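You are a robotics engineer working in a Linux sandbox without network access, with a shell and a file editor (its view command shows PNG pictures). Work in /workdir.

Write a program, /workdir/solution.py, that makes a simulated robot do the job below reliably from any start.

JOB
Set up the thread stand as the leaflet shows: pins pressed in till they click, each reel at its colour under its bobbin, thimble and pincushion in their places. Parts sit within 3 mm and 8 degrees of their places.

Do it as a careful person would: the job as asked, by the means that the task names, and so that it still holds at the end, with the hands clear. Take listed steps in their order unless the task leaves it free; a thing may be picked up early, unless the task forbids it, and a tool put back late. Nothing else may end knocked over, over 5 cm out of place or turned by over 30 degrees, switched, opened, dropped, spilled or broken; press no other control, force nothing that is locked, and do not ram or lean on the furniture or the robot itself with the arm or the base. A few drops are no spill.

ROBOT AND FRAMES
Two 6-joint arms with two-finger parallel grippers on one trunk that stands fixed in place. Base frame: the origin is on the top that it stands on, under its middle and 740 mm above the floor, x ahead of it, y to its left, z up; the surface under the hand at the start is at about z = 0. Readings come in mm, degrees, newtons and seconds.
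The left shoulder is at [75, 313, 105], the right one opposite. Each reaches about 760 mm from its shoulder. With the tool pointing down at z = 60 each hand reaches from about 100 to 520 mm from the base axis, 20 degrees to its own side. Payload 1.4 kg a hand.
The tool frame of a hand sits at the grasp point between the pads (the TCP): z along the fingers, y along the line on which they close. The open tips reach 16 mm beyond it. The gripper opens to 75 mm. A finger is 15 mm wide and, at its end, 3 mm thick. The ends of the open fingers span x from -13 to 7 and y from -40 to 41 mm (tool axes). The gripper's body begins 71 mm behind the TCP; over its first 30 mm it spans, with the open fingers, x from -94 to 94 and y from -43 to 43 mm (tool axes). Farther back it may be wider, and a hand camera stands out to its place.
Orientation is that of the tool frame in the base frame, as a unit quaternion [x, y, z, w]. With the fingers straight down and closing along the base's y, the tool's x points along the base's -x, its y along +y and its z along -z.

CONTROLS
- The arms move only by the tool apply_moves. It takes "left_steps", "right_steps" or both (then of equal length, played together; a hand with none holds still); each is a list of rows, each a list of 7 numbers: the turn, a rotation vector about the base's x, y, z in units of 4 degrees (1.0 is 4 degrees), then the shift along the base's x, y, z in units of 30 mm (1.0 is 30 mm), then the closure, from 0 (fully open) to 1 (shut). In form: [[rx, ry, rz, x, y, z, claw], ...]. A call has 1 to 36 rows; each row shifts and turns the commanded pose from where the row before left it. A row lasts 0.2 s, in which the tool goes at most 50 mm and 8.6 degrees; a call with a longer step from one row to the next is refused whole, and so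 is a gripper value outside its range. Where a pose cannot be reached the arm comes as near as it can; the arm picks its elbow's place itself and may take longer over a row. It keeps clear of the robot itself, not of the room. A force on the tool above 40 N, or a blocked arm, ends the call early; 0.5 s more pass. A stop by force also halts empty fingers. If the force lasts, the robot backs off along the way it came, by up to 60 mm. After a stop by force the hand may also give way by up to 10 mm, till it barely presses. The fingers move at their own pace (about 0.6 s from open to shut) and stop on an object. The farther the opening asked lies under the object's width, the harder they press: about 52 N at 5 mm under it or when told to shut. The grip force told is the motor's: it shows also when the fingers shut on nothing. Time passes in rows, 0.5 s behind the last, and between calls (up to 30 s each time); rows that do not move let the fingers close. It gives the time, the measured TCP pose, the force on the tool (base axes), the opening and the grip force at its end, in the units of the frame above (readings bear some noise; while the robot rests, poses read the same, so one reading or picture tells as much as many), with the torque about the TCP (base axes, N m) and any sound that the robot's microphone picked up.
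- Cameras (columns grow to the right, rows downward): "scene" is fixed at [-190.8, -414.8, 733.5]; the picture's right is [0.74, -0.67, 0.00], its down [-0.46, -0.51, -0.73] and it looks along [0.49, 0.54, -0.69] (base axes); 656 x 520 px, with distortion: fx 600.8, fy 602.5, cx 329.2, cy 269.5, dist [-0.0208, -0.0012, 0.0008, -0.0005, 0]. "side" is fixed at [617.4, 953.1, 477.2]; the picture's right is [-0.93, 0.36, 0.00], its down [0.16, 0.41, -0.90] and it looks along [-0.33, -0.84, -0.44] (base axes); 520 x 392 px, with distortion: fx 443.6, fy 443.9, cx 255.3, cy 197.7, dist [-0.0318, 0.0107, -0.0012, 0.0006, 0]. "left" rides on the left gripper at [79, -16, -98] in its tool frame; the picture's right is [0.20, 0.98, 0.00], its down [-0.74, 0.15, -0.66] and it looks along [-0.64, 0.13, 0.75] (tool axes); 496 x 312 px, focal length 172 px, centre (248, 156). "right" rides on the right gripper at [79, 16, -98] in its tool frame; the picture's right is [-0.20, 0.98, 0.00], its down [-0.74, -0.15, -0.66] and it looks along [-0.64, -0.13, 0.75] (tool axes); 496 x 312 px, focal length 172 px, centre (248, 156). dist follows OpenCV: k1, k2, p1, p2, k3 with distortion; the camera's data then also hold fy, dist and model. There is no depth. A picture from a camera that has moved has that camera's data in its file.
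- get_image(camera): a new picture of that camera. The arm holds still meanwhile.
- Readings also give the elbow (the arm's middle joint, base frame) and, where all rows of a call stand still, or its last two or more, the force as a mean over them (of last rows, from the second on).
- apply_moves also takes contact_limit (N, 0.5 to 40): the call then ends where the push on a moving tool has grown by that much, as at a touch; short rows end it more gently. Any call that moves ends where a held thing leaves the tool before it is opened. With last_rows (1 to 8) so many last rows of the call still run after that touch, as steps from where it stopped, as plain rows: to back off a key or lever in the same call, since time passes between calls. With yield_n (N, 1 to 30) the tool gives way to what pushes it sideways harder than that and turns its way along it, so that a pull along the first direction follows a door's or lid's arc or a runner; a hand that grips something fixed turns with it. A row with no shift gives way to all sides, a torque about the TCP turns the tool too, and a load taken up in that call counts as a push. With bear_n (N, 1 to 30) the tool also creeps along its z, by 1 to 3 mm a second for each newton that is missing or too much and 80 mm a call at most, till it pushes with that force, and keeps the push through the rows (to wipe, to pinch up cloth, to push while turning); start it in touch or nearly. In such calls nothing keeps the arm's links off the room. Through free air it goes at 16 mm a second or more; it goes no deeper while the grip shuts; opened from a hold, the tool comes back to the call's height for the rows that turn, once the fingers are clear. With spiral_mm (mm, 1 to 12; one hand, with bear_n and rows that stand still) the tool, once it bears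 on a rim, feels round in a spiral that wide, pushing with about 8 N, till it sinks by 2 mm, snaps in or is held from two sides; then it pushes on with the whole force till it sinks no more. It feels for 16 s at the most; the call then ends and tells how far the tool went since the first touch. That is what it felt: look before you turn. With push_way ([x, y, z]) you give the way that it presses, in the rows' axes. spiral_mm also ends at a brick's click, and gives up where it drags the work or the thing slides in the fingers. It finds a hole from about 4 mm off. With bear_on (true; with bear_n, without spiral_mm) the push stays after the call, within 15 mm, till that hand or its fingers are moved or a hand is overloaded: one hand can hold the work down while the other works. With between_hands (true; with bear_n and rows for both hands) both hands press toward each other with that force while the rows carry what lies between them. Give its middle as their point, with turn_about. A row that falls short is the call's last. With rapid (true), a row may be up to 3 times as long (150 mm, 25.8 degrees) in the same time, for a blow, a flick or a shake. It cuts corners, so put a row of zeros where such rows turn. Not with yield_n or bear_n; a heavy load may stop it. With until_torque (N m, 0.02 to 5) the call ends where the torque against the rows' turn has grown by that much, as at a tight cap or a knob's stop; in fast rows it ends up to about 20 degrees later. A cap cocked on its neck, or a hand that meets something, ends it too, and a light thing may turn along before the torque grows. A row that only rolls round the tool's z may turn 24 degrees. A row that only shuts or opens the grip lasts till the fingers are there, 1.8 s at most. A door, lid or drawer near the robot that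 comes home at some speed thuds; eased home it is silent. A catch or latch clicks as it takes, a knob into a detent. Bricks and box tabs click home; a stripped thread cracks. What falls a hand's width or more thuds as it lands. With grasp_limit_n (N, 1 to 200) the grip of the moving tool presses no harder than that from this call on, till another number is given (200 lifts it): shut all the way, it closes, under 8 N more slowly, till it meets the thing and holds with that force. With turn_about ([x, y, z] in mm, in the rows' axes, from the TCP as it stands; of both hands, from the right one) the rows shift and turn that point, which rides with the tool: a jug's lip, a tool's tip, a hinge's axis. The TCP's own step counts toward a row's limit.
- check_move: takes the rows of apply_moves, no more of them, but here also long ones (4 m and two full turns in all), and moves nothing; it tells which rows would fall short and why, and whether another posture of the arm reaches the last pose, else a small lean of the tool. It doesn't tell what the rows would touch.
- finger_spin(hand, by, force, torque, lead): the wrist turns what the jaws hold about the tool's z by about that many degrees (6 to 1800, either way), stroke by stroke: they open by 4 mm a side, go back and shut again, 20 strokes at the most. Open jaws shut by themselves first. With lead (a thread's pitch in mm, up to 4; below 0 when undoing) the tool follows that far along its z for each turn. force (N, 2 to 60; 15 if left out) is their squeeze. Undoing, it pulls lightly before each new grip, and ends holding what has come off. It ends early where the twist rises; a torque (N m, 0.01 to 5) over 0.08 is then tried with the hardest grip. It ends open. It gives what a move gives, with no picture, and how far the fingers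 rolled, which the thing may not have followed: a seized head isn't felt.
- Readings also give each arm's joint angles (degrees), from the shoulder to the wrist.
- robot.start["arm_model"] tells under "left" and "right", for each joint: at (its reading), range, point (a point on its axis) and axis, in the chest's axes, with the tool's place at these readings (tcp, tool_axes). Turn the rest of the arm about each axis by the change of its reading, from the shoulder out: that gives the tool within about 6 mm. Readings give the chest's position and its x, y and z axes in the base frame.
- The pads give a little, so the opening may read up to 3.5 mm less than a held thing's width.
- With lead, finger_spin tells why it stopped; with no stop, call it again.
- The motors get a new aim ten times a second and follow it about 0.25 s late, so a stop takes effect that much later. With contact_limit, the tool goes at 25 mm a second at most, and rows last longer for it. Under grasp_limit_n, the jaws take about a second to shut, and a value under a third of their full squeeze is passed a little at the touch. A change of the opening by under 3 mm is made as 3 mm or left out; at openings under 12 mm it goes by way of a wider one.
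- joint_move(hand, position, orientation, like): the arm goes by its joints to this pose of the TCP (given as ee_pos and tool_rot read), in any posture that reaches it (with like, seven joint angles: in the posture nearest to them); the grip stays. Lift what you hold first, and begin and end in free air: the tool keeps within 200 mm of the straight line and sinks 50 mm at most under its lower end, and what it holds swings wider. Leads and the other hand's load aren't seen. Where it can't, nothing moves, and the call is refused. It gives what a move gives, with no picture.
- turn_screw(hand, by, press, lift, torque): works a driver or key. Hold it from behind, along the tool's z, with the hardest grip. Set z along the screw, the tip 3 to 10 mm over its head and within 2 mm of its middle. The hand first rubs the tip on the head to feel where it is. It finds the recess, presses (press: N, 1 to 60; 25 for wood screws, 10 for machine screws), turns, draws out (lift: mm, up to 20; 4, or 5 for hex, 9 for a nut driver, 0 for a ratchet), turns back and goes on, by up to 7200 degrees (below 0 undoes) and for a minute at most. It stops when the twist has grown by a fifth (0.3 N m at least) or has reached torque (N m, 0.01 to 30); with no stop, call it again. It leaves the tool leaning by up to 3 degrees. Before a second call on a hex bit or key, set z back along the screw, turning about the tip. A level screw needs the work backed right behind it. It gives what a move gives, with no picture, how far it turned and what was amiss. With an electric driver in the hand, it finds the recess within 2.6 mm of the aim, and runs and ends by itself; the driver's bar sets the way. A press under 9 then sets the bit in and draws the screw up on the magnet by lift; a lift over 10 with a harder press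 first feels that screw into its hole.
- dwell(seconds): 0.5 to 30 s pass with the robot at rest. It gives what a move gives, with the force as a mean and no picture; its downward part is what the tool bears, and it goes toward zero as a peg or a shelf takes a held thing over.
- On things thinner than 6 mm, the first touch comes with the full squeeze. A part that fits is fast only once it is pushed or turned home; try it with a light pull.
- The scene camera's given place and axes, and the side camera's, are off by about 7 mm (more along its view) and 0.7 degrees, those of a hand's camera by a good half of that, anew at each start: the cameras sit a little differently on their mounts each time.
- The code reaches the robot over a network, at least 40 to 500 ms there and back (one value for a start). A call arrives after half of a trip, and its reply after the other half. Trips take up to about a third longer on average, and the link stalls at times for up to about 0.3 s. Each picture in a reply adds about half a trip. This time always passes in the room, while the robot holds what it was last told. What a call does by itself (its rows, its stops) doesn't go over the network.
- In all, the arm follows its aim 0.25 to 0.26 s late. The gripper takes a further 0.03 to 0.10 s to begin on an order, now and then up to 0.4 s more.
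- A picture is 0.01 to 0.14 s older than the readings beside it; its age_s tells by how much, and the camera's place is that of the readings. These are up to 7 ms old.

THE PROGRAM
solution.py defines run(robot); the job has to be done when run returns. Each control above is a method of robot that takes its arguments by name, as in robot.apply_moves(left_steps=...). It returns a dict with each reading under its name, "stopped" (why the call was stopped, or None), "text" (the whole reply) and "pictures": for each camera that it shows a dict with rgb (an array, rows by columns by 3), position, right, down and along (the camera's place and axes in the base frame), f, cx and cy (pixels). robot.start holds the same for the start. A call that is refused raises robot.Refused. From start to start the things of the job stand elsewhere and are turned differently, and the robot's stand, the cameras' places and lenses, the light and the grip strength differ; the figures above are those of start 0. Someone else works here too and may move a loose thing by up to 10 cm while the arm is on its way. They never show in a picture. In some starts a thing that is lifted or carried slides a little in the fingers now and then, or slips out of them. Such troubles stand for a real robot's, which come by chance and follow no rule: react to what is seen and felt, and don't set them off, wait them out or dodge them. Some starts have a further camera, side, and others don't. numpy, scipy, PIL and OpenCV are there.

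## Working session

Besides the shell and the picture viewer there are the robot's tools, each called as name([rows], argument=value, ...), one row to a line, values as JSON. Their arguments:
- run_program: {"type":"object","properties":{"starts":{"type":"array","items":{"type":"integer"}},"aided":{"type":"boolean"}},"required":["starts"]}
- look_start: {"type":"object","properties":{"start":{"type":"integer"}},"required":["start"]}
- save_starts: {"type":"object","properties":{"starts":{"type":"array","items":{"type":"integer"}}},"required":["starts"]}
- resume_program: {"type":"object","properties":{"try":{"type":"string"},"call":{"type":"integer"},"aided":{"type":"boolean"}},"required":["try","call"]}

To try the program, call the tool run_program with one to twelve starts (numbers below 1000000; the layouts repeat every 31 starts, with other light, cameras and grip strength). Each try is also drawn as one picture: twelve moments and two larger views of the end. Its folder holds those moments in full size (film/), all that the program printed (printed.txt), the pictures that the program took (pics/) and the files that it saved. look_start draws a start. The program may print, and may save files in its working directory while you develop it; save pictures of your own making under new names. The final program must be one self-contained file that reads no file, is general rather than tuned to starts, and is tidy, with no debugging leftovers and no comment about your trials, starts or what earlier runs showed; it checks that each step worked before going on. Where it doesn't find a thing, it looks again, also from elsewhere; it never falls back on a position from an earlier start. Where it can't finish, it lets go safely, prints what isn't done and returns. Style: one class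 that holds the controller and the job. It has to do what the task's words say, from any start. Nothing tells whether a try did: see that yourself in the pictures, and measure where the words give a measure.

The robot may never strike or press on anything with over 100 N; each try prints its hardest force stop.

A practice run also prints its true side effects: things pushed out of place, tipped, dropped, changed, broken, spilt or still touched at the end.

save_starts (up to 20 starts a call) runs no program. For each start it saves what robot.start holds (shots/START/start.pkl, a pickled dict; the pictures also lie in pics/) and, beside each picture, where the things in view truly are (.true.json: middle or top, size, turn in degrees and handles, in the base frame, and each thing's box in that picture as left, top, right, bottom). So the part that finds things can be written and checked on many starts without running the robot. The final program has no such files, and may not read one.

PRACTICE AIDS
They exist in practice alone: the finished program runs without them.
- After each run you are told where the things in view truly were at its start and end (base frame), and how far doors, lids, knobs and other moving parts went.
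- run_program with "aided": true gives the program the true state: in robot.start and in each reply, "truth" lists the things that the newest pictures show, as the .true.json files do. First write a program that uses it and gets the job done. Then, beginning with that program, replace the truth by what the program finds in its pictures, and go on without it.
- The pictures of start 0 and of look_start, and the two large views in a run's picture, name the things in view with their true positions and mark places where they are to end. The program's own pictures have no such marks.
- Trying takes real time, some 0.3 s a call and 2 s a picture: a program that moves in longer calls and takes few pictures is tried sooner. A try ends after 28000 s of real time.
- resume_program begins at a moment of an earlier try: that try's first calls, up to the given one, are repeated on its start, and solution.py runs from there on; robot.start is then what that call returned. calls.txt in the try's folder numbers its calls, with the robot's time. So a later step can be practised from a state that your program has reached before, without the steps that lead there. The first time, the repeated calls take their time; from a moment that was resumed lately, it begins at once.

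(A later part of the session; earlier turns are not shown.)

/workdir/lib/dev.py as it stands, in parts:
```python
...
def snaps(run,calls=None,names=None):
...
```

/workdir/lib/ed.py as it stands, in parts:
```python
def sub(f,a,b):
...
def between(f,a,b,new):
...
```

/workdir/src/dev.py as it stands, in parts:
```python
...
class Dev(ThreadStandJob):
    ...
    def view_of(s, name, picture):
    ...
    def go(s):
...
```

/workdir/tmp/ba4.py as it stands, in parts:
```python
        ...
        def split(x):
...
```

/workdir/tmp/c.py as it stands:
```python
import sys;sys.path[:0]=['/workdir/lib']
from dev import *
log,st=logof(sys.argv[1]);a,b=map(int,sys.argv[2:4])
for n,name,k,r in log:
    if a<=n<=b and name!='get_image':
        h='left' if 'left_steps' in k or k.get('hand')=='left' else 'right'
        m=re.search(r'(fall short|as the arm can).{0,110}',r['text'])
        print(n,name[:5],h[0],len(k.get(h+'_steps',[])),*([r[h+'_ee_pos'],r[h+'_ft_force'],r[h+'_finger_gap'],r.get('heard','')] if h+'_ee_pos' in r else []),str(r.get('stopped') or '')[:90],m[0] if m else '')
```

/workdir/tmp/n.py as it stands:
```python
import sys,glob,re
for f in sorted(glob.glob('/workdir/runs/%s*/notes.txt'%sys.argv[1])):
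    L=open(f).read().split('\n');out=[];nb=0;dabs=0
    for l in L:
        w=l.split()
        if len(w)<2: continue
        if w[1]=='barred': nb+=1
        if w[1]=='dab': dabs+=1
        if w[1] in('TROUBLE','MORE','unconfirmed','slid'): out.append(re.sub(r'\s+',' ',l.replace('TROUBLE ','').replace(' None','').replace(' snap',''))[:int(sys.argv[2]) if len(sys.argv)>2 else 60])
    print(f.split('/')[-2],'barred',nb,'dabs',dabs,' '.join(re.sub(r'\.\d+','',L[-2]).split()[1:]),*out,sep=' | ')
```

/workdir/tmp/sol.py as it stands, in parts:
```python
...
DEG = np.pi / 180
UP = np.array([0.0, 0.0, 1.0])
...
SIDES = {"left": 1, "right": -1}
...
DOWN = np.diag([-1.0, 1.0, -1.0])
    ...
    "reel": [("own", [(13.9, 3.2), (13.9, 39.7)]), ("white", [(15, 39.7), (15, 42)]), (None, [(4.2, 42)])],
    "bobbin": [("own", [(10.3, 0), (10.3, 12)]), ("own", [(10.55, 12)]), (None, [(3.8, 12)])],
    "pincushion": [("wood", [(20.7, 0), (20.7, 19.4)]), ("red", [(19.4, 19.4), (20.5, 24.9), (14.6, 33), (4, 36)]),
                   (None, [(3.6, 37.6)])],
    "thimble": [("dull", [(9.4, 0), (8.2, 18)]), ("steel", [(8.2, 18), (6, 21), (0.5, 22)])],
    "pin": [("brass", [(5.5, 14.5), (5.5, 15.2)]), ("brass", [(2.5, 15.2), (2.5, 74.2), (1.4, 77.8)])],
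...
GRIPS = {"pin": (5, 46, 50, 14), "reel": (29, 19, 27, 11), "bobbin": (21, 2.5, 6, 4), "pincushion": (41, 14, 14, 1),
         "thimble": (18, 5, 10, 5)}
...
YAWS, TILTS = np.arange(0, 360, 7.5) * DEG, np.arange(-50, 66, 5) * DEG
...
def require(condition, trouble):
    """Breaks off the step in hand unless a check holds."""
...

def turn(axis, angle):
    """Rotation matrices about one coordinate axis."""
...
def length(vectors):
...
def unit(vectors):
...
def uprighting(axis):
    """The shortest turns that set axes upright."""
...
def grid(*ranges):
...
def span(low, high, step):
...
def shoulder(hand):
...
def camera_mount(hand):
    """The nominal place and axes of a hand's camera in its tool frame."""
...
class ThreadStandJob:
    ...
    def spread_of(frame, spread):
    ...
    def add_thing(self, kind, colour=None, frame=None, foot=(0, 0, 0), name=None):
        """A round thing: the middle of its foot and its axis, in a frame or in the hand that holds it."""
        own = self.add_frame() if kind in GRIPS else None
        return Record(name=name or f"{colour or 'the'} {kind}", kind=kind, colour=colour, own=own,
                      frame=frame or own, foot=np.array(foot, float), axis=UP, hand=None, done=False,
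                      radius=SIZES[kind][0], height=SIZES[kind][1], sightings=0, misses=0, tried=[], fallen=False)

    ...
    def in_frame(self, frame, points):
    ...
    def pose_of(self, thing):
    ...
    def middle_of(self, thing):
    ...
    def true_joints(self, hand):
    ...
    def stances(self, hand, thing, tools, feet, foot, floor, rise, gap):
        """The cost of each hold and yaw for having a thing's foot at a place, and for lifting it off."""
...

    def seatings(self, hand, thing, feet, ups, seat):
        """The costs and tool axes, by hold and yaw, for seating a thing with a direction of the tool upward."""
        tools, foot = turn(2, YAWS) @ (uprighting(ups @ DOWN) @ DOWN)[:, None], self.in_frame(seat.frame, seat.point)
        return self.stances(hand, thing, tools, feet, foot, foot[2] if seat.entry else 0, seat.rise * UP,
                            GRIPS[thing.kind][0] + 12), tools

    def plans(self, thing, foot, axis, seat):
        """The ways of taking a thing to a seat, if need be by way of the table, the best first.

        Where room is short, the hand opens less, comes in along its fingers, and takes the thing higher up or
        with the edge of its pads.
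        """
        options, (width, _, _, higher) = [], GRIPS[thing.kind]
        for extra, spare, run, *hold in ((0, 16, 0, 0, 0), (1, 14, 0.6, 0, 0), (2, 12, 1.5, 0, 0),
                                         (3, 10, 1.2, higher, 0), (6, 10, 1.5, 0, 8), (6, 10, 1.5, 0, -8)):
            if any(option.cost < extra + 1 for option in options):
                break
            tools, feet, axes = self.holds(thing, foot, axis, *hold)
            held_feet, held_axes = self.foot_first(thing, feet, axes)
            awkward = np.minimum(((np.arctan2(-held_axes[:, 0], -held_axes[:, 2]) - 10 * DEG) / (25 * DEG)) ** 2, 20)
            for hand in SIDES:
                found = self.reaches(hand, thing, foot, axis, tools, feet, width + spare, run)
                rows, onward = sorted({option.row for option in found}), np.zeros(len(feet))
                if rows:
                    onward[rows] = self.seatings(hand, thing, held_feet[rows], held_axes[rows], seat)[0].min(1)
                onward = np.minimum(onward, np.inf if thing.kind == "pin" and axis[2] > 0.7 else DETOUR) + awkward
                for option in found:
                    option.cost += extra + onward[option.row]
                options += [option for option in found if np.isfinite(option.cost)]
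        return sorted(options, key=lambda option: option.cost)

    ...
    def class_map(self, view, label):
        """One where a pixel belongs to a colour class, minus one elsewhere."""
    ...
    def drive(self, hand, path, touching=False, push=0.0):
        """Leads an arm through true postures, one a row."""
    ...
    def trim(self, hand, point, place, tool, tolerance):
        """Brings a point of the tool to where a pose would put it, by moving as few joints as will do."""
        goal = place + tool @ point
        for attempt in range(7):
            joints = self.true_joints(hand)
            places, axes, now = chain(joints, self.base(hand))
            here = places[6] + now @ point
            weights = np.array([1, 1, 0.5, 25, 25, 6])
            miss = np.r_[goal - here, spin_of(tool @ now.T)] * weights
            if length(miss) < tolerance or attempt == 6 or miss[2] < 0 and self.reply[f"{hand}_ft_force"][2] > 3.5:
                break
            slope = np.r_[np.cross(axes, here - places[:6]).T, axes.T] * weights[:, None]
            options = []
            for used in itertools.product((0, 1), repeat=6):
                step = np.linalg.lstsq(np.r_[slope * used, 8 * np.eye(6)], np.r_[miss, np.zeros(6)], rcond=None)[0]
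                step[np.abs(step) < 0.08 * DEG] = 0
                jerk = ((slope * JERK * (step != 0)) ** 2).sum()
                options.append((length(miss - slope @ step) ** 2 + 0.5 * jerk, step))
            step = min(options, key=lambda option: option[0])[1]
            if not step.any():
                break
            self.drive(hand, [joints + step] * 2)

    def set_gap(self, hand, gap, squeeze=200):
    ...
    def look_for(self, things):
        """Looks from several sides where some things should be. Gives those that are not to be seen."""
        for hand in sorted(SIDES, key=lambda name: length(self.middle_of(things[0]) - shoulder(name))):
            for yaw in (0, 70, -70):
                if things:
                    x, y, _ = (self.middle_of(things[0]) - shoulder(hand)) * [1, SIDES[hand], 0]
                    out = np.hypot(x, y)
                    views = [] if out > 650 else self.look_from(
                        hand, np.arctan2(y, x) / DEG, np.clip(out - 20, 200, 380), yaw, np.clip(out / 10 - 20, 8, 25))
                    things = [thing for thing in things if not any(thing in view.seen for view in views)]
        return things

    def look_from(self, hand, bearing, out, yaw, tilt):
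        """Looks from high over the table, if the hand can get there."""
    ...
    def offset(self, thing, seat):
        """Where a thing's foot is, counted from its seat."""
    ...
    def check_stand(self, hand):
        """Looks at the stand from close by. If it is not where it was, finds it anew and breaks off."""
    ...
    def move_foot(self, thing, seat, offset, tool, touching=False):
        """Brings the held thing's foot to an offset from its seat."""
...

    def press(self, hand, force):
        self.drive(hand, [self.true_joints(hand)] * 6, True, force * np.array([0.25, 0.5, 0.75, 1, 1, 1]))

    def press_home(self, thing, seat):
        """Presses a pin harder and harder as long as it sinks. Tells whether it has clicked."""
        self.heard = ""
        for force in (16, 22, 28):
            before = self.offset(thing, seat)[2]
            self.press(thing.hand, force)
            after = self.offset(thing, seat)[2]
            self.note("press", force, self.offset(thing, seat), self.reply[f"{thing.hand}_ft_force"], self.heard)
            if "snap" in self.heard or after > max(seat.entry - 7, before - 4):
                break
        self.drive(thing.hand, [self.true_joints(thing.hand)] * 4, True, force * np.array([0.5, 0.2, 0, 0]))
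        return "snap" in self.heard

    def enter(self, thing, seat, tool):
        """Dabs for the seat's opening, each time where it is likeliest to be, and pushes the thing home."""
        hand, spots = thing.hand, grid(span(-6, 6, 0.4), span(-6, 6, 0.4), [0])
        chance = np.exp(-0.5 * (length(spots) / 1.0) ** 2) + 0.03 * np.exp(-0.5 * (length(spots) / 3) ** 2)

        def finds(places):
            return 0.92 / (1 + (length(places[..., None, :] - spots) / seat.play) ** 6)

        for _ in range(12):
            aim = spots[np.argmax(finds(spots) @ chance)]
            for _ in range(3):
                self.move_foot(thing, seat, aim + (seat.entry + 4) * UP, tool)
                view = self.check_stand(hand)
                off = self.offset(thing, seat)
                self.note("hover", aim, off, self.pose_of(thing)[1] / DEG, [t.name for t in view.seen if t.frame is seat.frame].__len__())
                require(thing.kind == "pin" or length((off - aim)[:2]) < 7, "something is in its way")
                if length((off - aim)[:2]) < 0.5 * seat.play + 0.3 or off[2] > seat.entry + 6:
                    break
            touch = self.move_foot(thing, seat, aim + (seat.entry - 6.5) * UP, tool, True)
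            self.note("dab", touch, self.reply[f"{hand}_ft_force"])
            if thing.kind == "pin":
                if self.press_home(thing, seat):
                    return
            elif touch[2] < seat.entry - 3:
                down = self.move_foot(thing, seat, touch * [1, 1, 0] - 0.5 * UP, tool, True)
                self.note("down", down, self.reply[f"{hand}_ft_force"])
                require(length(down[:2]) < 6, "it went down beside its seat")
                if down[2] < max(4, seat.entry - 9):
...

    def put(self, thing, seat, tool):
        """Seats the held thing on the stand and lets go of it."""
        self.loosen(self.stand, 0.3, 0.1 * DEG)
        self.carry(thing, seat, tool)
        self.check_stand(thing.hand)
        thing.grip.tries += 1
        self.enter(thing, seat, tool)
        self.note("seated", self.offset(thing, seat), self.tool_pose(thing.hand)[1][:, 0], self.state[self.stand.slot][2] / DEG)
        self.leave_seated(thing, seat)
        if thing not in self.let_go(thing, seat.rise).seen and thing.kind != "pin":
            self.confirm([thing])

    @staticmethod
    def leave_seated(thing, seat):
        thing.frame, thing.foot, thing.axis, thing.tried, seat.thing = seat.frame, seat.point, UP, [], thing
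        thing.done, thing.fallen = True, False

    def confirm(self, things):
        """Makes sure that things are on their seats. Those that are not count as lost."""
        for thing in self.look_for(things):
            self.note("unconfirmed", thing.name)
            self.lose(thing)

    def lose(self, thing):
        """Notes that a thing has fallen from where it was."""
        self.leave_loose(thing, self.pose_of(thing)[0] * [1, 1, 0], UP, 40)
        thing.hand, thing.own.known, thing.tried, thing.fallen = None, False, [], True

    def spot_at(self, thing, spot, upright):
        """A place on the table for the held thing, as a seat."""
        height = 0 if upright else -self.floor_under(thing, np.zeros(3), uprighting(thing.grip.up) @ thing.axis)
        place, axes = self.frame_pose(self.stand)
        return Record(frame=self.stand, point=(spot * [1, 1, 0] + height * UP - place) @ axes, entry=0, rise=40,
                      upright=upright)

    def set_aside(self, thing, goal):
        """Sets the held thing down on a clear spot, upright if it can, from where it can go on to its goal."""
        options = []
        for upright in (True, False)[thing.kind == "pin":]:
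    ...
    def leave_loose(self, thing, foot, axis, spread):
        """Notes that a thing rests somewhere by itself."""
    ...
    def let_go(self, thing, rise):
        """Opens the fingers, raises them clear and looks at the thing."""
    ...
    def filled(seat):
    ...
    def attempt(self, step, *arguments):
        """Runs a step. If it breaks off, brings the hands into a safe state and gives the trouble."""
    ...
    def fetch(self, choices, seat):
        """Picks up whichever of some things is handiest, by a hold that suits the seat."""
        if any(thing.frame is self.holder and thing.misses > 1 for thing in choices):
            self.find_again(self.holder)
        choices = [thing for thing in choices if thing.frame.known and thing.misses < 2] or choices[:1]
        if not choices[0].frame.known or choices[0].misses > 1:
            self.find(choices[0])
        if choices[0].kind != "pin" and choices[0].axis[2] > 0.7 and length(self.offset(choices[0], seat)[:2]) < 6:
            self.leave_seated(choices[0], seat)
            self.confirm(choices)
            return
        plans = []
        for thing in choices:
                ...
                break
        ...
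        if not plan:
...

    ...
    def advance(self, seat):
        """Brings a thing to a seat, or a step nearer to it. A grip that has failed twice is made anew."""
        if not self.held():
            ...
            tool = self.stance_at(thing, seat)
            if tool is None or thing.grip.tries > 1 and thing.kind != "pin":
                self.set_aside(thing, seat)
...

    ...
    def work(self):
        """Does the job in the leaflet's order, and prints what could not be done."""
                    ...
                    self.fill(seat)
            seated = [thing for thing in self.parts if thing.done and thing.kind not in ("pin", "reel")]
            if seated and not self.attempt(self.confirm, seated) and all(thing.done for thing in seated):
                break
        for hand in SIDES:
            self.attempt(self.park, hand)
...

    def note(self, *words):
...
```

View /workdir/tmp/a.png

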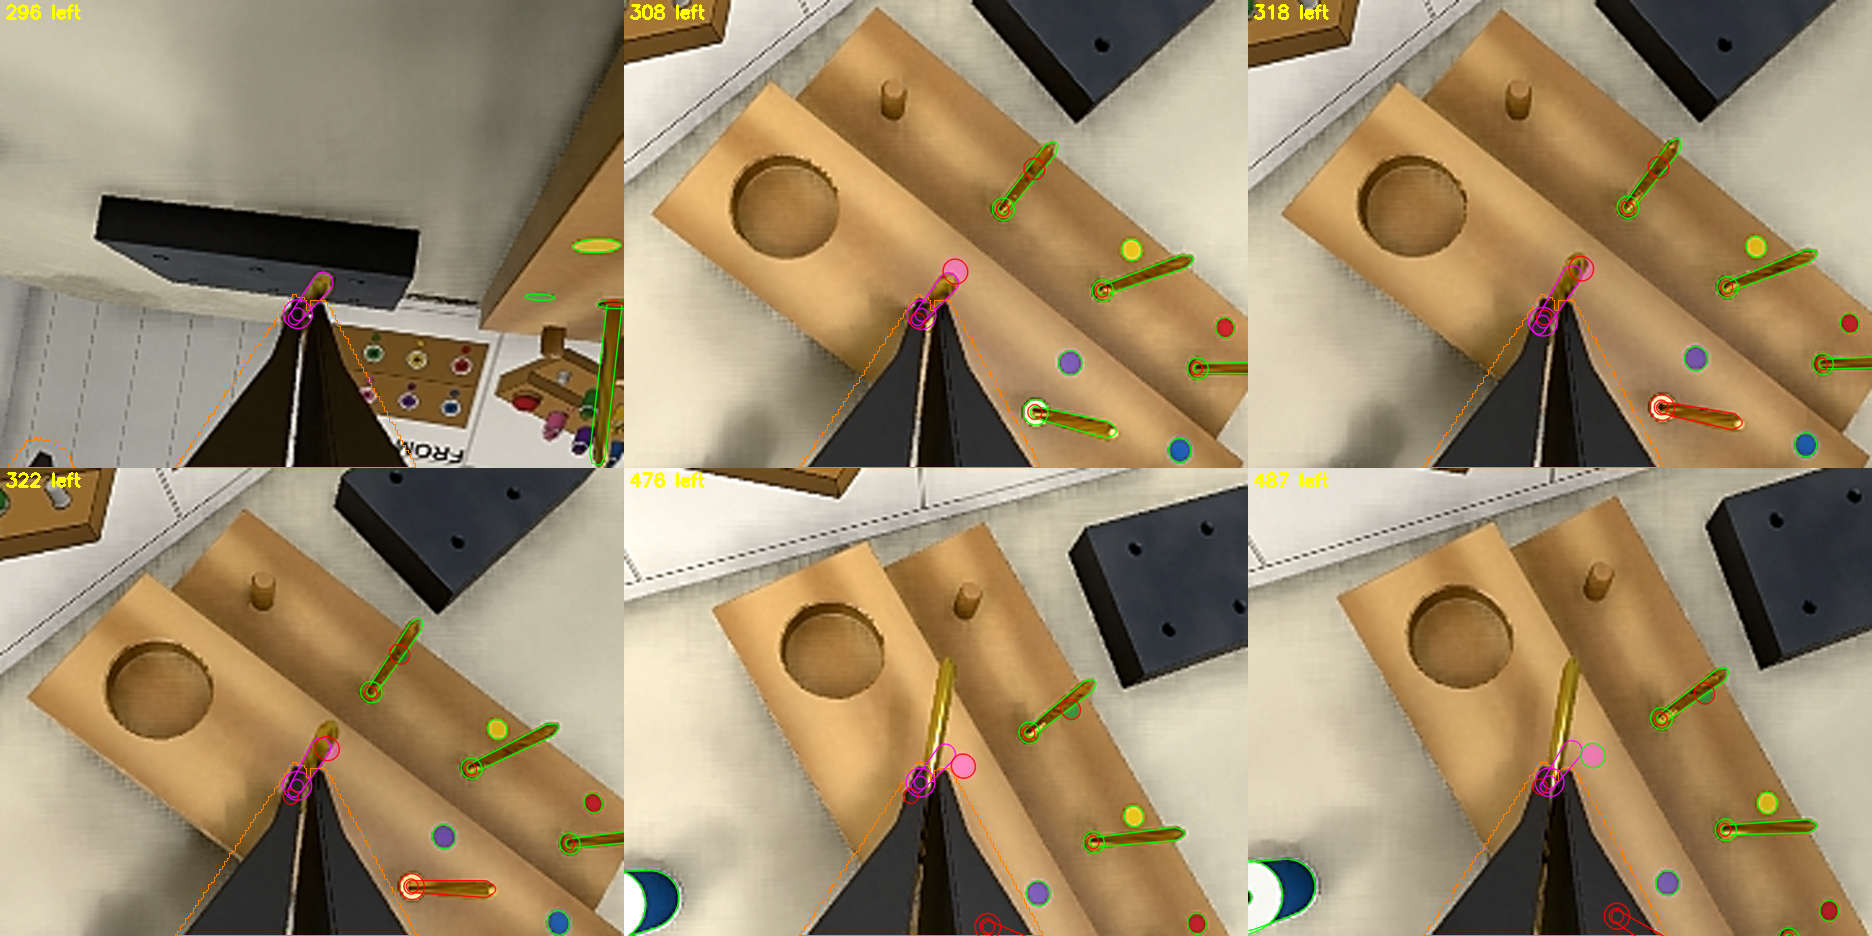

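```bash
cd /workdir && cat > tmp/h6.py <<'E'
import sys,re,glob,numpy as np
A=[];B=[]
for f in sorted(glob.glob('runs/02[6-9]*/notes.txt')+glob.glob('runs/03*/notes.txt')):
    L=open(f).read().split('\n');lying=False
    for k,l in enumerate(L):
        w=l.split()
        if len(w)>2 and w[1]=='plan': lying=not l.strip().endswith('[0. 0. 1.]')
        if len(w)>2 and w[1]=='dab' and 'press' in L[k+1]:
            v=lambda l:np.array(re.findall(r'-?\d+\.\d*',l[l.index('['):]),float)
            d,p=v(l),v(L[k+1]);j=k+1
            while 'press' in L[j+1]: j+=1
            if p[2]<-9: continue
            (A if 'snap' in L[j] else B).append((d[2],d[5],p[2],p[5],lying,f[5:-10].replace('start',''),j-k))
for n,X in(('in',A),('out',B)):
    a=np.array([x[:4] for x in X]);print(n,len(X));print(np.percentile(a,[0,5,25,50,75,95,100],axis=0).T.round(1))
    print(*['%s %.1f/%.0fN %.1f n%d'%(x[5],*x[:3],x[6]) for x in X if x[4] or n=='out'],sep=' | ')
E
python tmp/h6.py
```

```text
in 119
[[ 9.   9.4 10.1 10.7 11.4 12.5 13.4]
 [-0.3  0.6  1.4  2.3  3.2  4.3  5.4]
 [-3.9 -2.5 -0.8  1.6  3.1  4.5  5.7]
 [ 9.2 10.6 11.6 12.3 12.8 13.6 15.5]]
030_98 9.8/2N -1.0 n2
out 61
[[ 9.1 11.3 13.7 14.1 14.8 15.5 16.7]
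 [-1.4  0.8  4.3  5.6  7.6  9.5 10.5]
 [-0.6  6.3 10.6 11.2 13.2 14.  15.1]
 [11.5 14.9 16.3 17.1 17.7 18.7 19.1]]
027_94 14.8/4N 13.7 n1 | 027_94 15.3/2N 13.0 n1 | 027_94 14.8/5N 12.2 n1 | 027_95 14.8/6N 13.4 n1 | 027_95 16.1/5N 14.3 n1 | 027_95 16.5/9N 15.1 n1 | 027_95 16.7/4N 13.8 n1 | 027_97 14.3/6N 11.7 n1 | 027_99 13.7/-1N 11.0 n1 | 027_99 15.1/8N 13.0 n1 | 027_99 15.4/8N 13.2 n1 | 027_99 15.2/6N 12.5 n1 | 029_101 14.4/5N 12.4 n1 | 029_103 14.1/5N 13.2 n1 | 029_104 14.2/10N 13.2 n1 | 029_104 14.9/5N 12.7 n1 | 029_104 15.0/8N 12.7 n1 | 029_105 14.8/6N 14.5 n1 | 029_105 14.8/7N 13.9 n1 | 029_95 15.5/6N 13.4 n1 | 029_95 15.4/6N 13.6 n1 | 029_95 15.4/3N 13.0 n1 | 029_97 14.0/2N 12.1 n1 | 029_97 13.6/5N 9.8 n1 | 029_97 9.2/2N -0.4 n1 | 029_97 13.7/5N 10.6 n1 | 029_97 14.1/4N 10.9 n1 | 029_97 14.0/4N 10.8 n1 | 029_97 13.7/3N 10.7 n1 | 029_97 13.8/4N 10.9 n1 | 029_97 13.7/8N 10.7 n1 | 029_97 14.1/7N 11.0 n1 | 029_97 14.0/8N 11.0 n1 | 029_97 13.7/9N 10.8 n1 | 029_97 14.2/8N 11.2 n1 | 029_97 14.0/7N 11.0 n1 | 029_97 14.2/10N 11.1 n1 | 029_97 13.7/10N 10.2 n1 | 029_97 13.7/10N 10.5 n1 | 029_97 13.7/4N 10.2 n1 | 029_97 14.0/7N 10.4 n1 | 029_97 13.6/6N 10.2 n1 | 029_97 14.1/9N 10.8 n1 | 029_97 14.4/6N 11.0 n1 | 029_97 14.0/9N 10.6 n1 | 029_97 13.6/10N 10.5 n1 | 029_97 13.3/6N 10.4 n1 | 029_97 13.8/5N 11.0 n1 | 029_97 13.5/7N 10.6 n1 | 029_98 15.2/5N 13.7 n1 | 030_104 13.6/5N 11.7 n1 | 030_104 13.3/6N 12.2 n1 | 030_107 14.5/4N 13.3 n1 | 030_107 14.6/1N 11.4 n1 | 030_108 15.2/5N 13.9 n1 | 030_98 15.1/6N 13.4 n1 | 030_98 14.5/9N 13.7 n1 | 030_98 12.9/2N 8.3 n3 | 030_98 11.3/3N 6.3 n3 | 030_98 9.3/1N -0.6 n3 | 030_98 9.1/0N 0.1 n3
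```

```bash
cd /workdir && grep -n "TROUBLE" runs/029_start105/notes.txt | cut -c1-90 | head -4; ls runs/029_start105 runs/029_start105/film | head -30 | tr '\n' ' '; grep get_image runs/029_start105/calls.txt | awk '$1>215 && $1<330{printf "%s ",$1}'
```

```text
97:#290 TROUBLE the right arm has met something stopped in row 10 (right hand): the held t
98:#379 TROUBLE it is not to be seen None snap
99:#465 TROUBLE it is not to be seen None snap
100:#547 TROUBLE it is not to be seen None snap
runs/029_start105: calls.txt film film.png log.pkl notes.txt pics printed.txt snaps.pkl solution.py  runs/029_start105/film: 00_0s.png 01_100s.png 02_318s.png 03_653s.png 04_903s.png 05_1176s.png 06_1633s.png 07_1898s.png 08_2155s.png 09_2407s.png 10_2882s.png 11_3384s.png 217 223 227 231 233 236 239 244 246 252 256 259 261 264 267 270 276 280 282 285 288 296 299 303 310 313 317 321 322 325 328 
```

```bash
cd /workdir && RAW=1 python tmp/v.py 029_105 321,322,325,328,332,336,340,344,348,352,356,360,364,368,372,376,377,378,379 0,0,496,312 0.95; grep get_image runs/029_start105/calls.txt | awk '$1>320 && $1<380{printf "%s ",$1}'
```

```text
321 322 325 328 331 334 337 340 343 346 349 350 353 356 359 362 365 368 371 374 378 379 
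```

```bash
cd /workdir && RAW=1 python tmp/v.py 029_105 325,328,331,334,337,340,343,346,353,356,359,362,365,368,371,374 0,0,496,312 0.95
```

```text
(no output)
```

View /workdir/tmp/a.png

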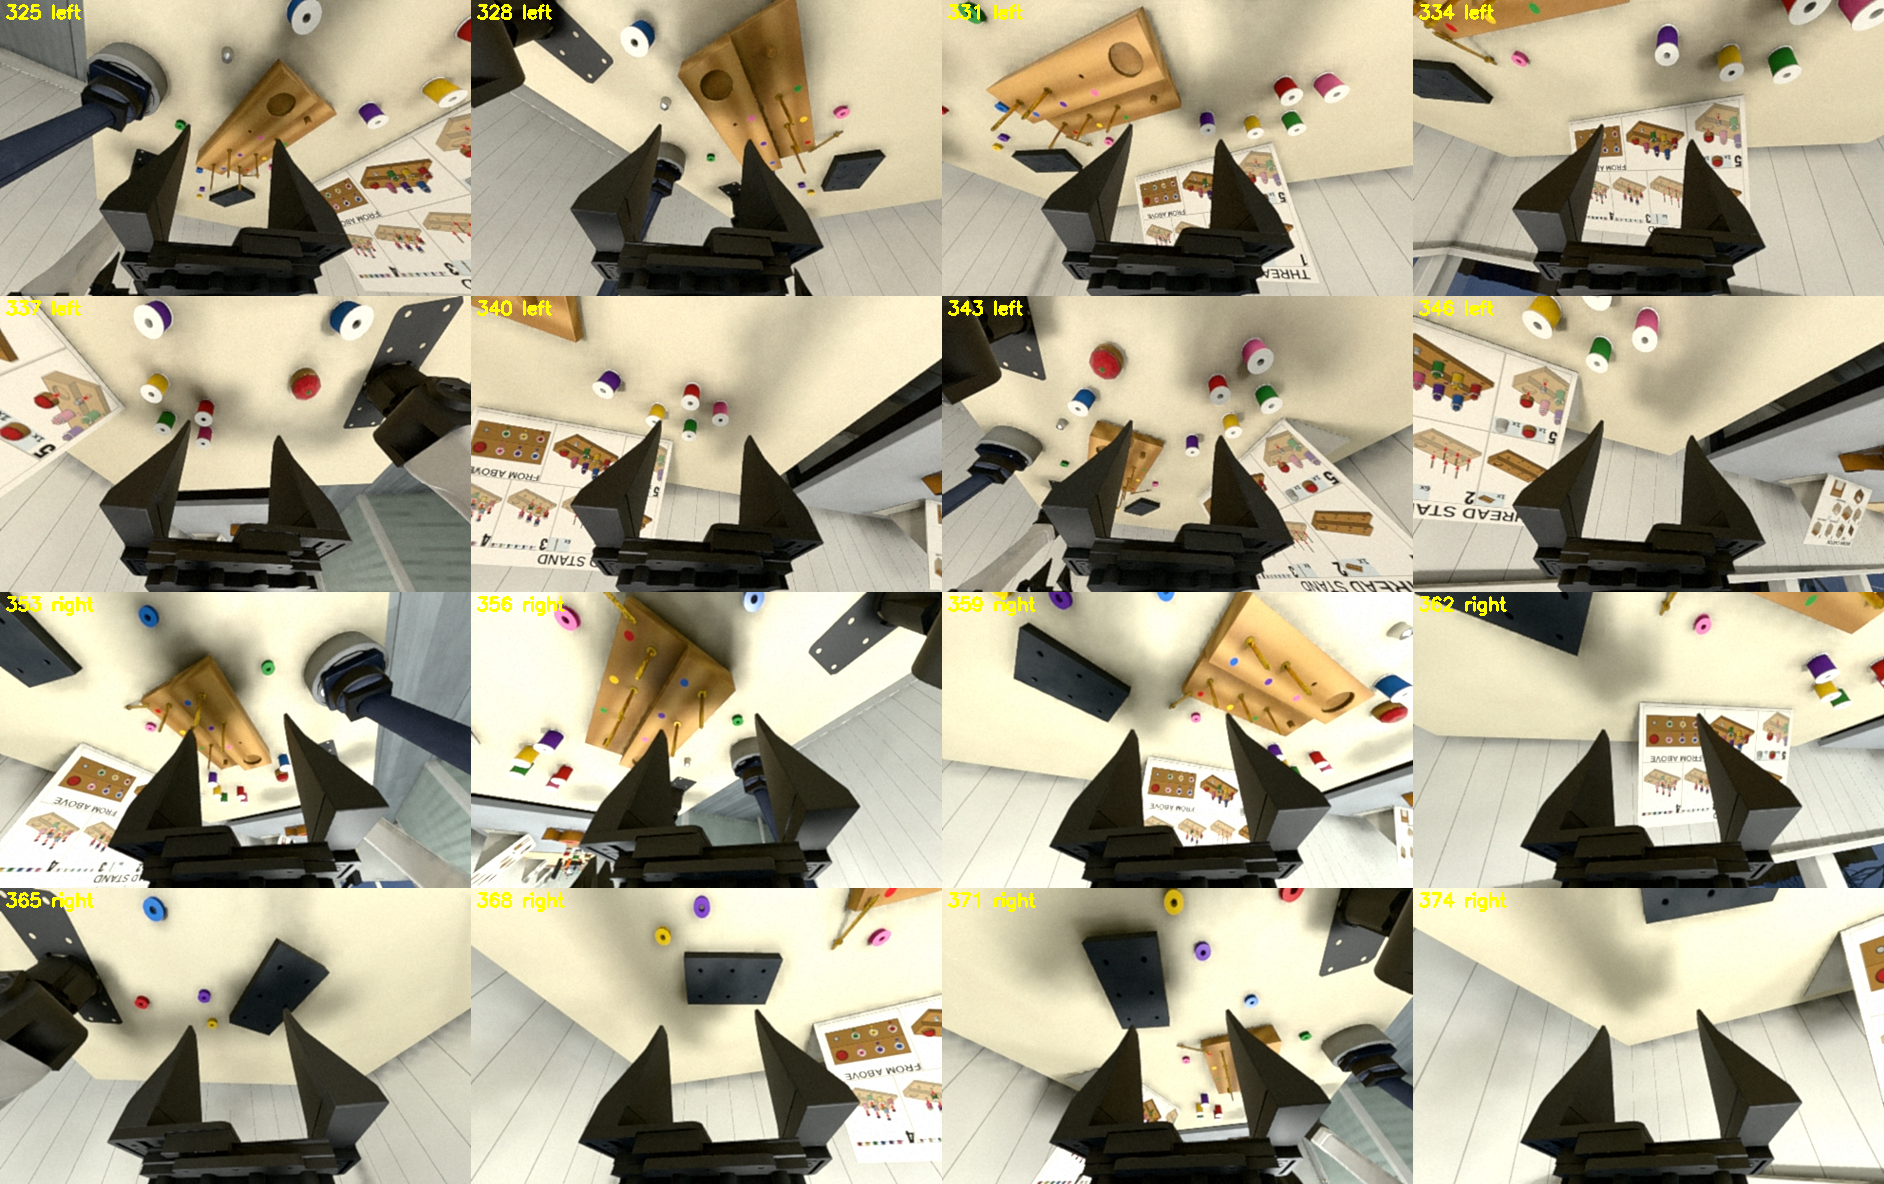

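```bash
cd /workdir && cp -r src src_bak7 && awk '{n=substr($1,2)+0} n>=1' runs/029_start97/notes.txt | grep -v load | awk '/plan/{p=$0;c=0} /dab/{c++; if(c==12) print p}' | cut -c1-140; python tmp/n.py 029_start97 60; grep -n "does not go in" -B62 runs/029_start97/notes.txt | grep "dab\|load" | head -24 | cut -d- -f2- | sed 's/  */ /g' | cut -c1-70 | paste - -
```

```text
#306 plan pin 6 1.00 left [ 0.41 -0.41 -0.82] [0. 0. 1.] 21 [ 418.77 -118.96    8.  ] [0. 0. 1.]
029_start97 | barred | 0 | dabs | 48 | real 1232 cpu 121 MB 221 | #354 the left arm fell short | #478 it does not go in  | #607 it does not go in  | #696 the left arm fell short 
#331 load [-0.09 -0.66 0.16 -0.52 -0.54 0.41] 0.8238738	#339 load [-0.1 0.17 0.11 0.1 -0.62 -0.06] 0.8177929
#340 dab [-0.06 -2.02 13.58] [0.4, 0.9, 5.4]	#351 load [ 0.01 0.06 0.27 -0.28 -0.69 0.19] 0.7770687
#352 dab [ 0.8 -0.45 9.19] [0.3, -1.2, 2.4]	#359 load [ 0.05 -0.1 -0.05 -0.12 -0.7 0.09] 0.7955591
#362 load [-0.08 -0.03 0.06 0. -0.67 0. ] 0.7854738	#363 dab [ 0.66 0.29 13.74] [-1.1, -0.8, 4.7]
#374 load [-0.16 -0.2 -0.09 -0.1 -0.59 0.06] 0.7356846	#375 dab [-0.35 -1.08 14.06] [-1.5, -1.2, 4.2]
#380 load [-0.03 -0.09 0.15 -0.12 -0.69 0.06] 0.7719291	#381 dab [-0.76 0.75 13.97] [-0.8, -0.4, 4.2]
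#392 load [ 0.03 -0.11 0.06 -0.2 -0.63 0.13] 0.73116565	#393 dab [ 2.6 -1.56 13.7 ] [-1.1, -0.5, 3.3]
#402 load [-0.06 -0.77 0.07 -0.51 -0.57 0.4 ] 0.7014218	#403 dab [ 0.38 1.41 13.79] [-1.0, -1.9, 4.2]
#411 load [-0.04 -0.39 0.18 -0.3 -0.71 0.23] 0.7866272	#412 dab [-1.54 -0.1 13.67] [-0.6, -0.3, 7.7]
#423 load [-0.2 -0.16 -0.05 -0.2 -0.59 0.12] 0.81472296	#424 dab [ 1.72 -0.94 14.08] [-1.2, 0.0, 7.3]
#431 load [-0.14 -0.09 -0.1 -0.13 -0.56 0.08] 0.79764783	#432 dab [ 0.51 -2.14 13.98] [-2.6, -0.7, 8.0]
#441 load [-0.12 -0.18 -0.07 -0.21 -0.61 0.14] 0.7554024	#442 dab [ 2.46 2.31 13.71] [-1.8, -0.5, 9.0]
```

```bash
cd /workdir && awk '{n=substr($1,2)+0} n>=306 && n<=356' runs/029_start97/notes.txt | grep -v load | sed 's/  */ /g' | cut -c1-100; python tmp/c.py 029_97 352 356 | cut -c1-260;  awk '{n=substr($1,2)+0} n>=607 && n<=702' runs/029_start97/notes.txt | grep -v "load\|hover" | sed 's/  */ /g' | cut -c1-90; python tmp/v.py 029_97 339,351,362,441 180,60,320,190 3.4
```

```text
#306 plan pin 6 1.00 left [ 0.41 -0.41 -0.82] [0. 0. 1.] 21 [ 418.77 -118.96 8. ] [0. 0. 1.]
#312 take 39 0 [1.72 0.06 0.44]
#318 take 0 0 [ 0.25 -0.41 1.99]
#324 take 0 0 [-0.35 0.21 -0.24]
#325 shut 3.80
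#327 stance 0.00 [-0.76 0.32 -0.57] [ 0.52 -0.22 -0.82]
#339 hover [0. 0. 0.] [ 0.41 -0.46 19.49] [ 0.53 0.57 57.29] 4
#340 dab [-0.06 -2.02 13.58] [0.4, 0.9, 5.4]
#341 press 16 [-3.53 0.99 9.75] [-0.3, 0.5, 16.8] 
#351 hover [0. 0.4 0. ] [-0.26 0.43 16.44] [-0.12 -0.45 57.29] 5
#352 dab [ 0.8 -0.45 9.19] [0.3, -1.2, 2.4]
#353 press 16 [-2.9 2.47 -0.36] [2.9, -0.7, 11.5] 
#354 TROUBLE the left arm fell short None snap
#356 stance 0.70 [-0.76 -0.32 -0.56] [ 0.52 0.21 -0.83]
352 apply l 4 [288.5, 217.0, 100.0] [0.3, -1.2, 2.4] 4.2   
353 apply l 6 [286.7, 218.8, 91.0] [2.9, -0.7, 11.5] 4.2   
354 apply l 7 [287.3, 218.6, 86.9] [1.4, 0.0, 13.5] 4.2 snap  as the arm can: row 5 (row 5: the arm would meet the robot's body; short by 23.0 mm and 5.0 degrees)
355 joint l 0 [289.3, 216.1, 90.7] [-2.6, 1.8, 3.2] 4.2   
356 apply l 7 [274.0, 224.2, 105.8] [-0.4, 0.9, -8.6] 4.2   
#607 TROUBLE it does not go in None 
#608 stance 2.54 [-0.5 -0.66 -0.56] [ 0.35 0.45 -0.83]
#672 stance 0.06 [-0.81 0.11 -0.57] [ 0.57 -0.08 -0.82]
#695 dab [ 0.25 -0.33 9.29] [-0.8, 0.5, 5.4]
#696 TROUBLE the left arm fell short None 
#698 stance 0.57 [-0.49 0.64 -0.58] [ 0.36 -0.46 -0.81]
```

View /workdir/tmp/a.png

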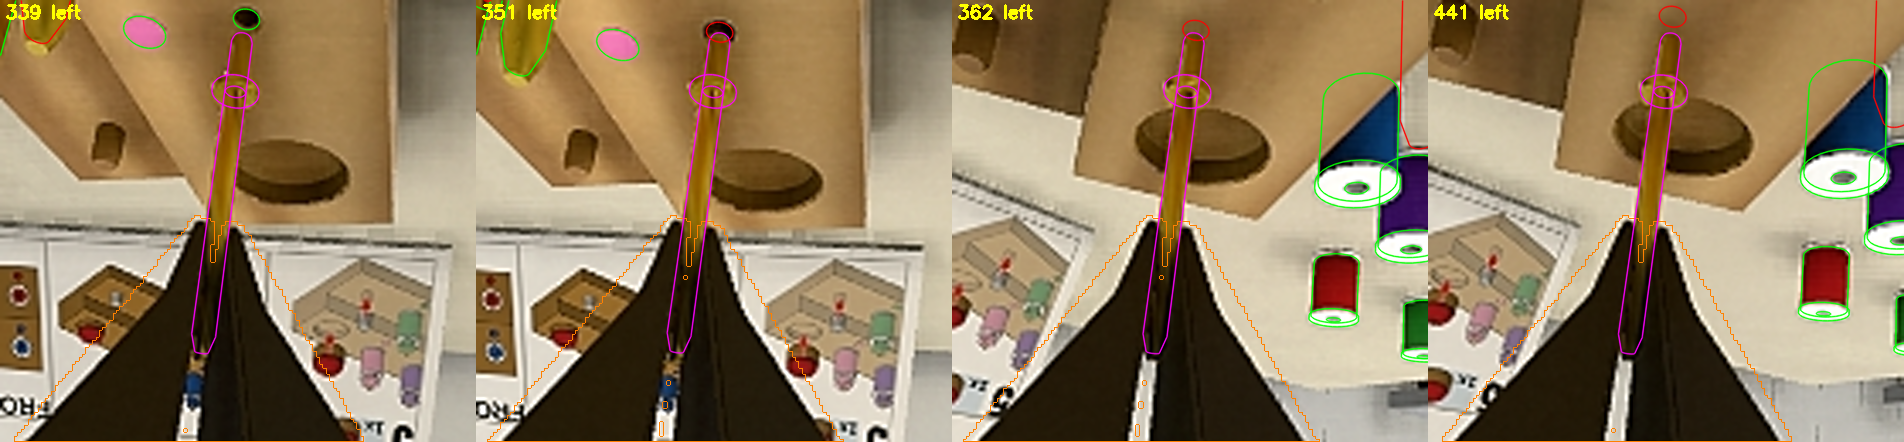

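```bash
cd /workdir && cat lib/ed.py && cat > tmp/e1.py <<'E'
from ed import *
sub(0,'''[("own", [(10.3, 0), (10.3, 12)]), ("own", [(10.55, 12)]), (None, [(3.8, 12)])]''',
 '''[("own", [(10.15, 0.1), (10.15, 11.9)]), ("own", [(10.4, 11.9)]), (None, [(3.8, 11.9)])]''')
sub(0,'''[("dull", [(9.4, 0), (8.2, 18)]), ("steel", [(8.2, 18), (6, 21), (0.5, 22)])]''',
 '''[("dull", [(9.2, 0.3), (8, 17.8)]), ("steel", [(8, 17.8), (5.9, 20.8), (0.5, 21.7)])]''')
sub(1,'''sightings=0, misses=0, tried=[], fallen=False)''','''sightings=0, misses=0, tried=[], fallen=False,
                      detours=0)''')
between(2,'    def seatings(','    def plans(','''    def seatings(self, hand, thing, feet, ups, seat):
        """The costs and tool axes, by hold and yaw, for seating a thing with a direction of the tool upward.

        A camera that looks almost level cannot tell a bobbin's distance well, so another grip is tried first.
        """
        tools, foot = turn(2, YAWS) @ (uprighting(ups @ DOWN) @ DOWN)[:, None], self.in_frame(seat.frame, seat.point)
        cost = self.stances(hand, thing, tools, feet, foot, foot[2] if seat.entry else 0, seat.rise * UP,
                            GRIPS[thing.kind][0] + 12)
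        if thing.kind == "bobbin" and seat.entry and not thing.detours:
            cost[ups[:, 0] < -np.sin(33 * DEG)] = np.inf
        return cost, tools

''')
between(5,'    def press(self','    def put(self','''    def press_home(self, thing, seat):
        """Presses a pin harder and harder while it is in its hole. Tells whether it has clicked."""
        hand, start, self.heard = thing.hand, self.offset(thing, seat), ""
        for force, highest in ((10, 9.5), (16, 6), (22, 4), (28, 0)):
            self.drive(hand, [self.true_joints(hand)] * 6, True, force * np.array([0.4, 0.6, 0.8, 1, 1, 1]))
            reached = self.offset(thing, seat)
            self.note("press", force, reached, self.reply[f"{hand}_ft_force"], self.heard)
            slid = reached[2] < -9 or length((reached - start)[:2]) > 9
            if "snap" in self.heard or slid or reached[2] > highest:
                break
        self.drive(hand, [self.true_joints(hand)] * 4, True, force * np.array([0.5, 0.2, 0, 0]))
        if "snap" in self.heard:
            return True
        thing.grip.tries += slid
        require(not slid, "it has slid in the fingers")
        return False

    def enter(self, thing, seat, tool):
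        """Dabs for the seat's opening, each time where it is likeliest to be, and pushes the thing home."""
        hand, spots = thing.hand, grid(span(-6, 6, 0.4), span(-6, 6, 0.4), [0])
        sight = unit(tool @ (thing.foot - camera_mount(hand)[0])) * [1, 1, 0]
        errors = length(spots - 0.45 * np.outer(spots @ sight, sight))
        chance = np.exp(-0.5 * (errors / 0.9) ** 2) + 0.03 * np.exp(-0.5 * (errors / 2.7) ** 2)

        def finds(places):
            return 0.92 / (1 + (length(places[..., None, :2] - spots[:, :2]) / seat.play) ** 6)

        for _ in range(10):
            aim = spots[np.argmax(finds(spots) @ chance)]
            for _ in range(3):
                self.move_foot(thing, seat, aim + (seat.entry + 4) * UP, tool)
                view = self.check_stand(hand)
                off = self.offset(thing, seat)
                self.note("hover", aim, off, self.pose_of(thing)[1] / DEG, [t.name for t in view.seen if t.frame is seat.frame].__len__())
                require(thing.kind == "pin" or length((off - aim)[:2]) < 7, "something is in its way")
                if length((off - aim)[:2]) < 0.5 * seat.play + 0.3 or off[2] > seat.entry + 6:
                    break
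            touch = self.move_foot(thing, seat, aim + (seat.entry - 6.5) * UP, tool, True)
            self.note("dab", touch, self.reply[f"{hand}_ft_force"])
            if touch[2] > seat.entry + 2.5:
                thing.grip.foot = thing.grip.foot - thing.grip.axis * (touch[2] - seat.entry)
                thing.foot = thing.foot - thing.axis * (touch[2] - seat.entry)
            elif thing.kind == "pin":
                if self.press_home(thing, seat):
                    return
            elif touch[2] < seat.entry - 3:
                middle = np.average(spots, 0, chance * finds(touch))
                down = self.move_foot(thing, seat, middle - 0.5 * UP, tool, True)
                self.note("down", down, self.reply[f"{hand}_ft_force"])
                require(length(down[:2]) < 6, "it went down beside its seat")
                if down[2] < max(4, seat.entry - 9):
                    return
            chance *= 1 - finds(touch) * (touch[2] <= seat.entry + 2.5)
            self.move_foot(thing, seat, self.offset(thing, seat) * [1, 1, 0] + (seat.entry + 5) * UP, tool, True)
        require(False, "it does not go in")

''')
between(5,'''        self.leave_seated(thing, seat)
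        if thing not in''','    def lose(','''        self.leave_seated(thing, seat)
        if thing.kind == "pin":
            self.let_go(thing, seat.rise)
        else:
            self.leave_loose(thing, *self.pose_of(thing), 5)
            self.let_go(thing, seat.rise)
            self.confirm([seat])

    @staticmethod
    def leave_seated(thing, seat):
        thing.frame, thing.foot, thing.axis, thing.tried, seat.thing = seat.frame, seat.point, UP, [], thing
        thing.done, thing.fallen = True, False

    def confirm(self, seats):
        """Counts loose things as seated if they are seen on their seats, and as lost if they are not to be seen."""
        things = [seat.choices[0] for seat in seats]
        missing = self.look_for([thing for thing in things if self.spread_of(thing.own, self.spread) > 3])
        for thing, seat in zip(things, seats):
            self.note("confirm", thing.name, thing in missing, self.offset(thing, seat), self.spread_of(thing.own, self.spread))
            if thing in missing:
                self.lose(thing)
            elif self.on_seat(thing, seat):
                self.leave_seated(thing, seat)
            else:
                thing.fallen = True

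    def on_seat(self, thing, seat):
        return thing.axis[2] > 0.97 and length(self.offset(thing, seat)) < 6

''')
sub(5,'''        options = []
        for upright in (True''','''        options, thing.detours = [], thing.detours + 1
        for upright in (True''')
sub(5,'''        for hand in sorted(SIDES, key=lambda name: length(self.middle_of(things[0]) - shoulder(name))):
            for yaw in (0, 70, -70):
                if things:
                    x, y, _ = (self.middle_of(things[0]) - shoulder(hand)) * [1, SIDES[hand], 0]
                    out = np.hypot(x, y)
                    views = [] if out > 650 else self.look_from(
                        hand, np.arctan2(y, x) / DEG, np.clip(out - 20, 200, 380), yaw, np.clip(out / 10 - 20, 8, 25))
                    things = [thing for thing in things if not any(thing in view.seen for view in views)]
        return things
''','''        for view in self.views_of(self.middle_of(things[0])) if things else ():
            things = [thing for thing in things if thing not in view.seen]
            if not things:
                break
        return things

    def views_of(self, place):
        """Takes pictures of a place from several sides, one whenever it is asked for."""
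        for hand in sorted(SIDES, key=lambda name: length(place - shoulder(name))):
            x, y, _ = (place - shoulder(hand)) * [1, SIDES[hand], 0]
            out = np.hypot(x, y)
            for yaw in (0, 70, -70) if out < 650 else ():
                yield from self.look_from(hand, np.arctan2(y, x) / DEG, np.clip(out - 20, 200, 380), yaw,
                                          np.clip(out / 10 - 20, 8, 25))
''')
sub(6,'''        if choices[0].kind != "pin" and choices[0].axis[2] > 0.7 and length(self.offset(choices[0], seat)[:2]) < 6:
            self.leave_seated(choices[0], seat)
            self.confirm(choices)
            return
''','''        if choices[0].kind != "pin" and self.on_seat(choices[0], seat):
            self.leave_loose(choices[0], self.in_frame(seat.frame, seat.point), UP, 5)
            self.confirm([seat])
            return
''')
sub(6,'''A grip that has failed twice is made anew.''','''A grip that has failed is made anew.''')
sub(6,'''thing.grip.tries > 1 and thing.kind != "pin":''','''thing.grip.tries > (thing.kind == "pin"):''')
sub(6,'''            seated = [thing for thing in self.parts if thing.done and thing.kind not in ("pin", "reel")]
            if seated and not self.attempt(self.confirm, seated) and all(thing.done for thing in seated):
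                break
''','''            seated = [seat for seat in bobbins + others if self.filled(seat)]
            for seat in seated:
                self.leave_loose(seat.thing, *self.pose_of(seat.thing), 5)
            if not self.attempt(self.confirm, seated) and all(map(self.filled, seated)):
                break
''')
E
PYTHONPATH=lib python tmp/e1.py; grep -n "0\.7\b" src/[0-9]*.py | grep -v "^src/0" | cut -c1-150
```

```text
def sub(f,a,b):
    f='/workdir/src/'+[n for n in sorted(__import__('os').listdir('/workdir/src')) if n.startswith(str(f))][0]
    s=open(f).read();assert s.count(a)==1,(f,s.count(a),a);open(f,'w').write(s.replace(a,b))
def between(f,a,b,new):
    f='/workdir/src/'+[n for n in sorted(__import__('os').listdir('/workdir/src')) if n.startswith(str(f))][0]
    s=open(f).read();i=s.index(a);j=s.index(b,i+len(a)) if b else len(s);open(f,'w').write(s[:i]+new+s[j:])
src/2_room.py:162:        costs = length((nodes[:, None] - nodes) * [1, 1.2, 1.2, 0.7, 0.6, 0.4]) + 0.15
src/2_room.py:188:        if axis[2] > 0.7:
src/2_room.py:258:                onward = np.minimum(onward, np.inf if thing.kind == "pin" and axis[2] > 0.7 else DETOUR) + awkward
src/2_room.py:271:        sights = np.linspace(foot + axis * thing.height * 0.7, eyes, 12)[1:, :, None]
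src/2_room.py:281:        for (gap, run, *hold), hand in itertools.product(styles.get(thing.kind, []) * bool(axis[2] > 0.7), SIDES):
src/2_room.py:303:        return max(thing.height + 12, 52) - GRIPS[thing.kind][1] if axis[2] > 0.7 else 45
src/3_vision.py:93:        for label, rings in BARE.get(thing.kind, []) * bool(axis[2] < 0.7 or thing.kind == "pin" and thing.hand) \
src/3_vision.py:113:        regions = [(label, 0.7 / len(labels), np.isin(canvas, [k + 1 for k, p in enumerate(parts) if p[0] == label]))
src/3_vision.py:201:                      support=np.mean(strength * (np.abs(offset - slope @ step) < 0.7)))
src/3_vision.py:213:        slack[3:, 3:] = across(axis) * DEG if axis[2] > 0.7 else [8 * DEG * UP, DEG * np.cross(axis, UP)]
src/3_vision.py:264:                absent[k] = match.expected > 0.36 if thing is sought else match.expected > 0.7 and match.quality < 0.3
src/3_vision.py:274:            if thing.axis[2] < 0.7 and view.name in SIDES:
src/3_vision.py:344:            if fit and match.quality > 0.6 and match.visible > 0.7 and fit.support > 0.5 and abs(fit.amounts[2]) < 2.5:
src/3_vision.py:414:                           ("wood", 1, border(129, 30, 48) + [0, 37, 0]), ("wood", -0.7, border(165, 105, 24))]
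src/3_vision.py:449:                width = np.clip((cover - 0.15) / 0.7, 0, 1) * own
src/5_job.py:129:        places = [self.above(plan, share * self.lift(thing, axis)) for share in (1, 0.7, 0.45, 0.2)]
src/5_job.py:211:                            slack=GRIP_SLACK * (1 if axis[2] > 0.7 else 2))
```

```bash
cd /workdir && cat > tmp/e2.py <<'E'
from ed import *
sub(5,'''        self.leave_seated(thing, seat)
        if thing.kind == "pin":
            self.let_go(thing, seat.rise)
        else:
            self.leave_loose(thing, *self.pose_of(thing), 5)
''','''        if thing.kind == "pin":
            self.leave_seated(thing, seat)
            self.let_go(thing, seat.rise)
        else:
            self.suppose(seat)
''')
sub(5,'''    def confirm(self''','''    def suppose(self, seat):
        """Notes that a thing should be on its seat, but has yet to be seen there."""
        self.leave_loose(seat.choices[0], self.in_frame(seat.frame, seat.point), UP, 5)

    def confirm(self''')
sub(6,'''self.leave_loose(choices[0], self.in_frame(seat.frame, seat.point), UP, 5)''','self.suppose(seat)')
sub(6,'''self.leave_loose(seat.thing, *self.pose_of(seat.thing), 5)''','self.suppose(seat)')
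E
PYTHONPATH=lib python tmp/e2.py; cat > tmp/x_drop.py <<'E'

class Drop(Dev):
    """Test harness: lets go of things on the way to their seats, once each."""
    dropped=()
    def drive(s, hand, path, touching=False, push=0.0):
        arm=s.arms[hand];t=arm.load
        if t and getattr(s,'carrying',0) and t.name not in s.dropped and len(path)>5 and s.rng.random()<RATE[t.kind]:
            s.dropped+=(t.name,);k=int(len(path)*s.rng.uniform(.35,1.05))
            super().drive(hand,path[:max(k,2)])
            s.note('DROP',t.name,*s.pose_of(t))
            s.set_gap(hand,arm.gap+2.5);s.set_gap(hand,0)
            require(False,'dropped')
        super().drive(hand,path,touching,push)
    def carry(s,thing,seat,tool):
        s.carrying=seat.entry
        try: super().carry(thing,seat,tool)
        finally: s.carrying=0
    def main(s):
        s.rng=np.random.default_rng(int(abs(s.robot.start['left_ee_pos'][0])*10));s.work()
RATE=dict(pin=.7,reel=.35,bobbin=.35,thimble=.6,pincushion=.6)
def run(robot): Drop(robot).go()
E
cat > tmp/m1.py <<'E'
import sys;sys.path[:0]=['/workdir/lib']
from dev import *
ims=[]
for J,name,pic in snaps(sys.argv[1],list(map(int,sys.argv[2].split(',')))):
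    v=J.view_of(name,pic);m=J.class_map(v,sys.argv[3])
    im=np.clip(v.image,0,255).astype(np.uint8);b=im.copy();b[m>0]=(0,0,255);ims.append(np.r_[im[:200],b[:200]])
cv2.imwrite('tmp/a.png',np.concatenate(ims,1)[...,::-1])
E
python tmp/m1.py 029_105 328,353,356,359 brass
```

```text
(no output)
```

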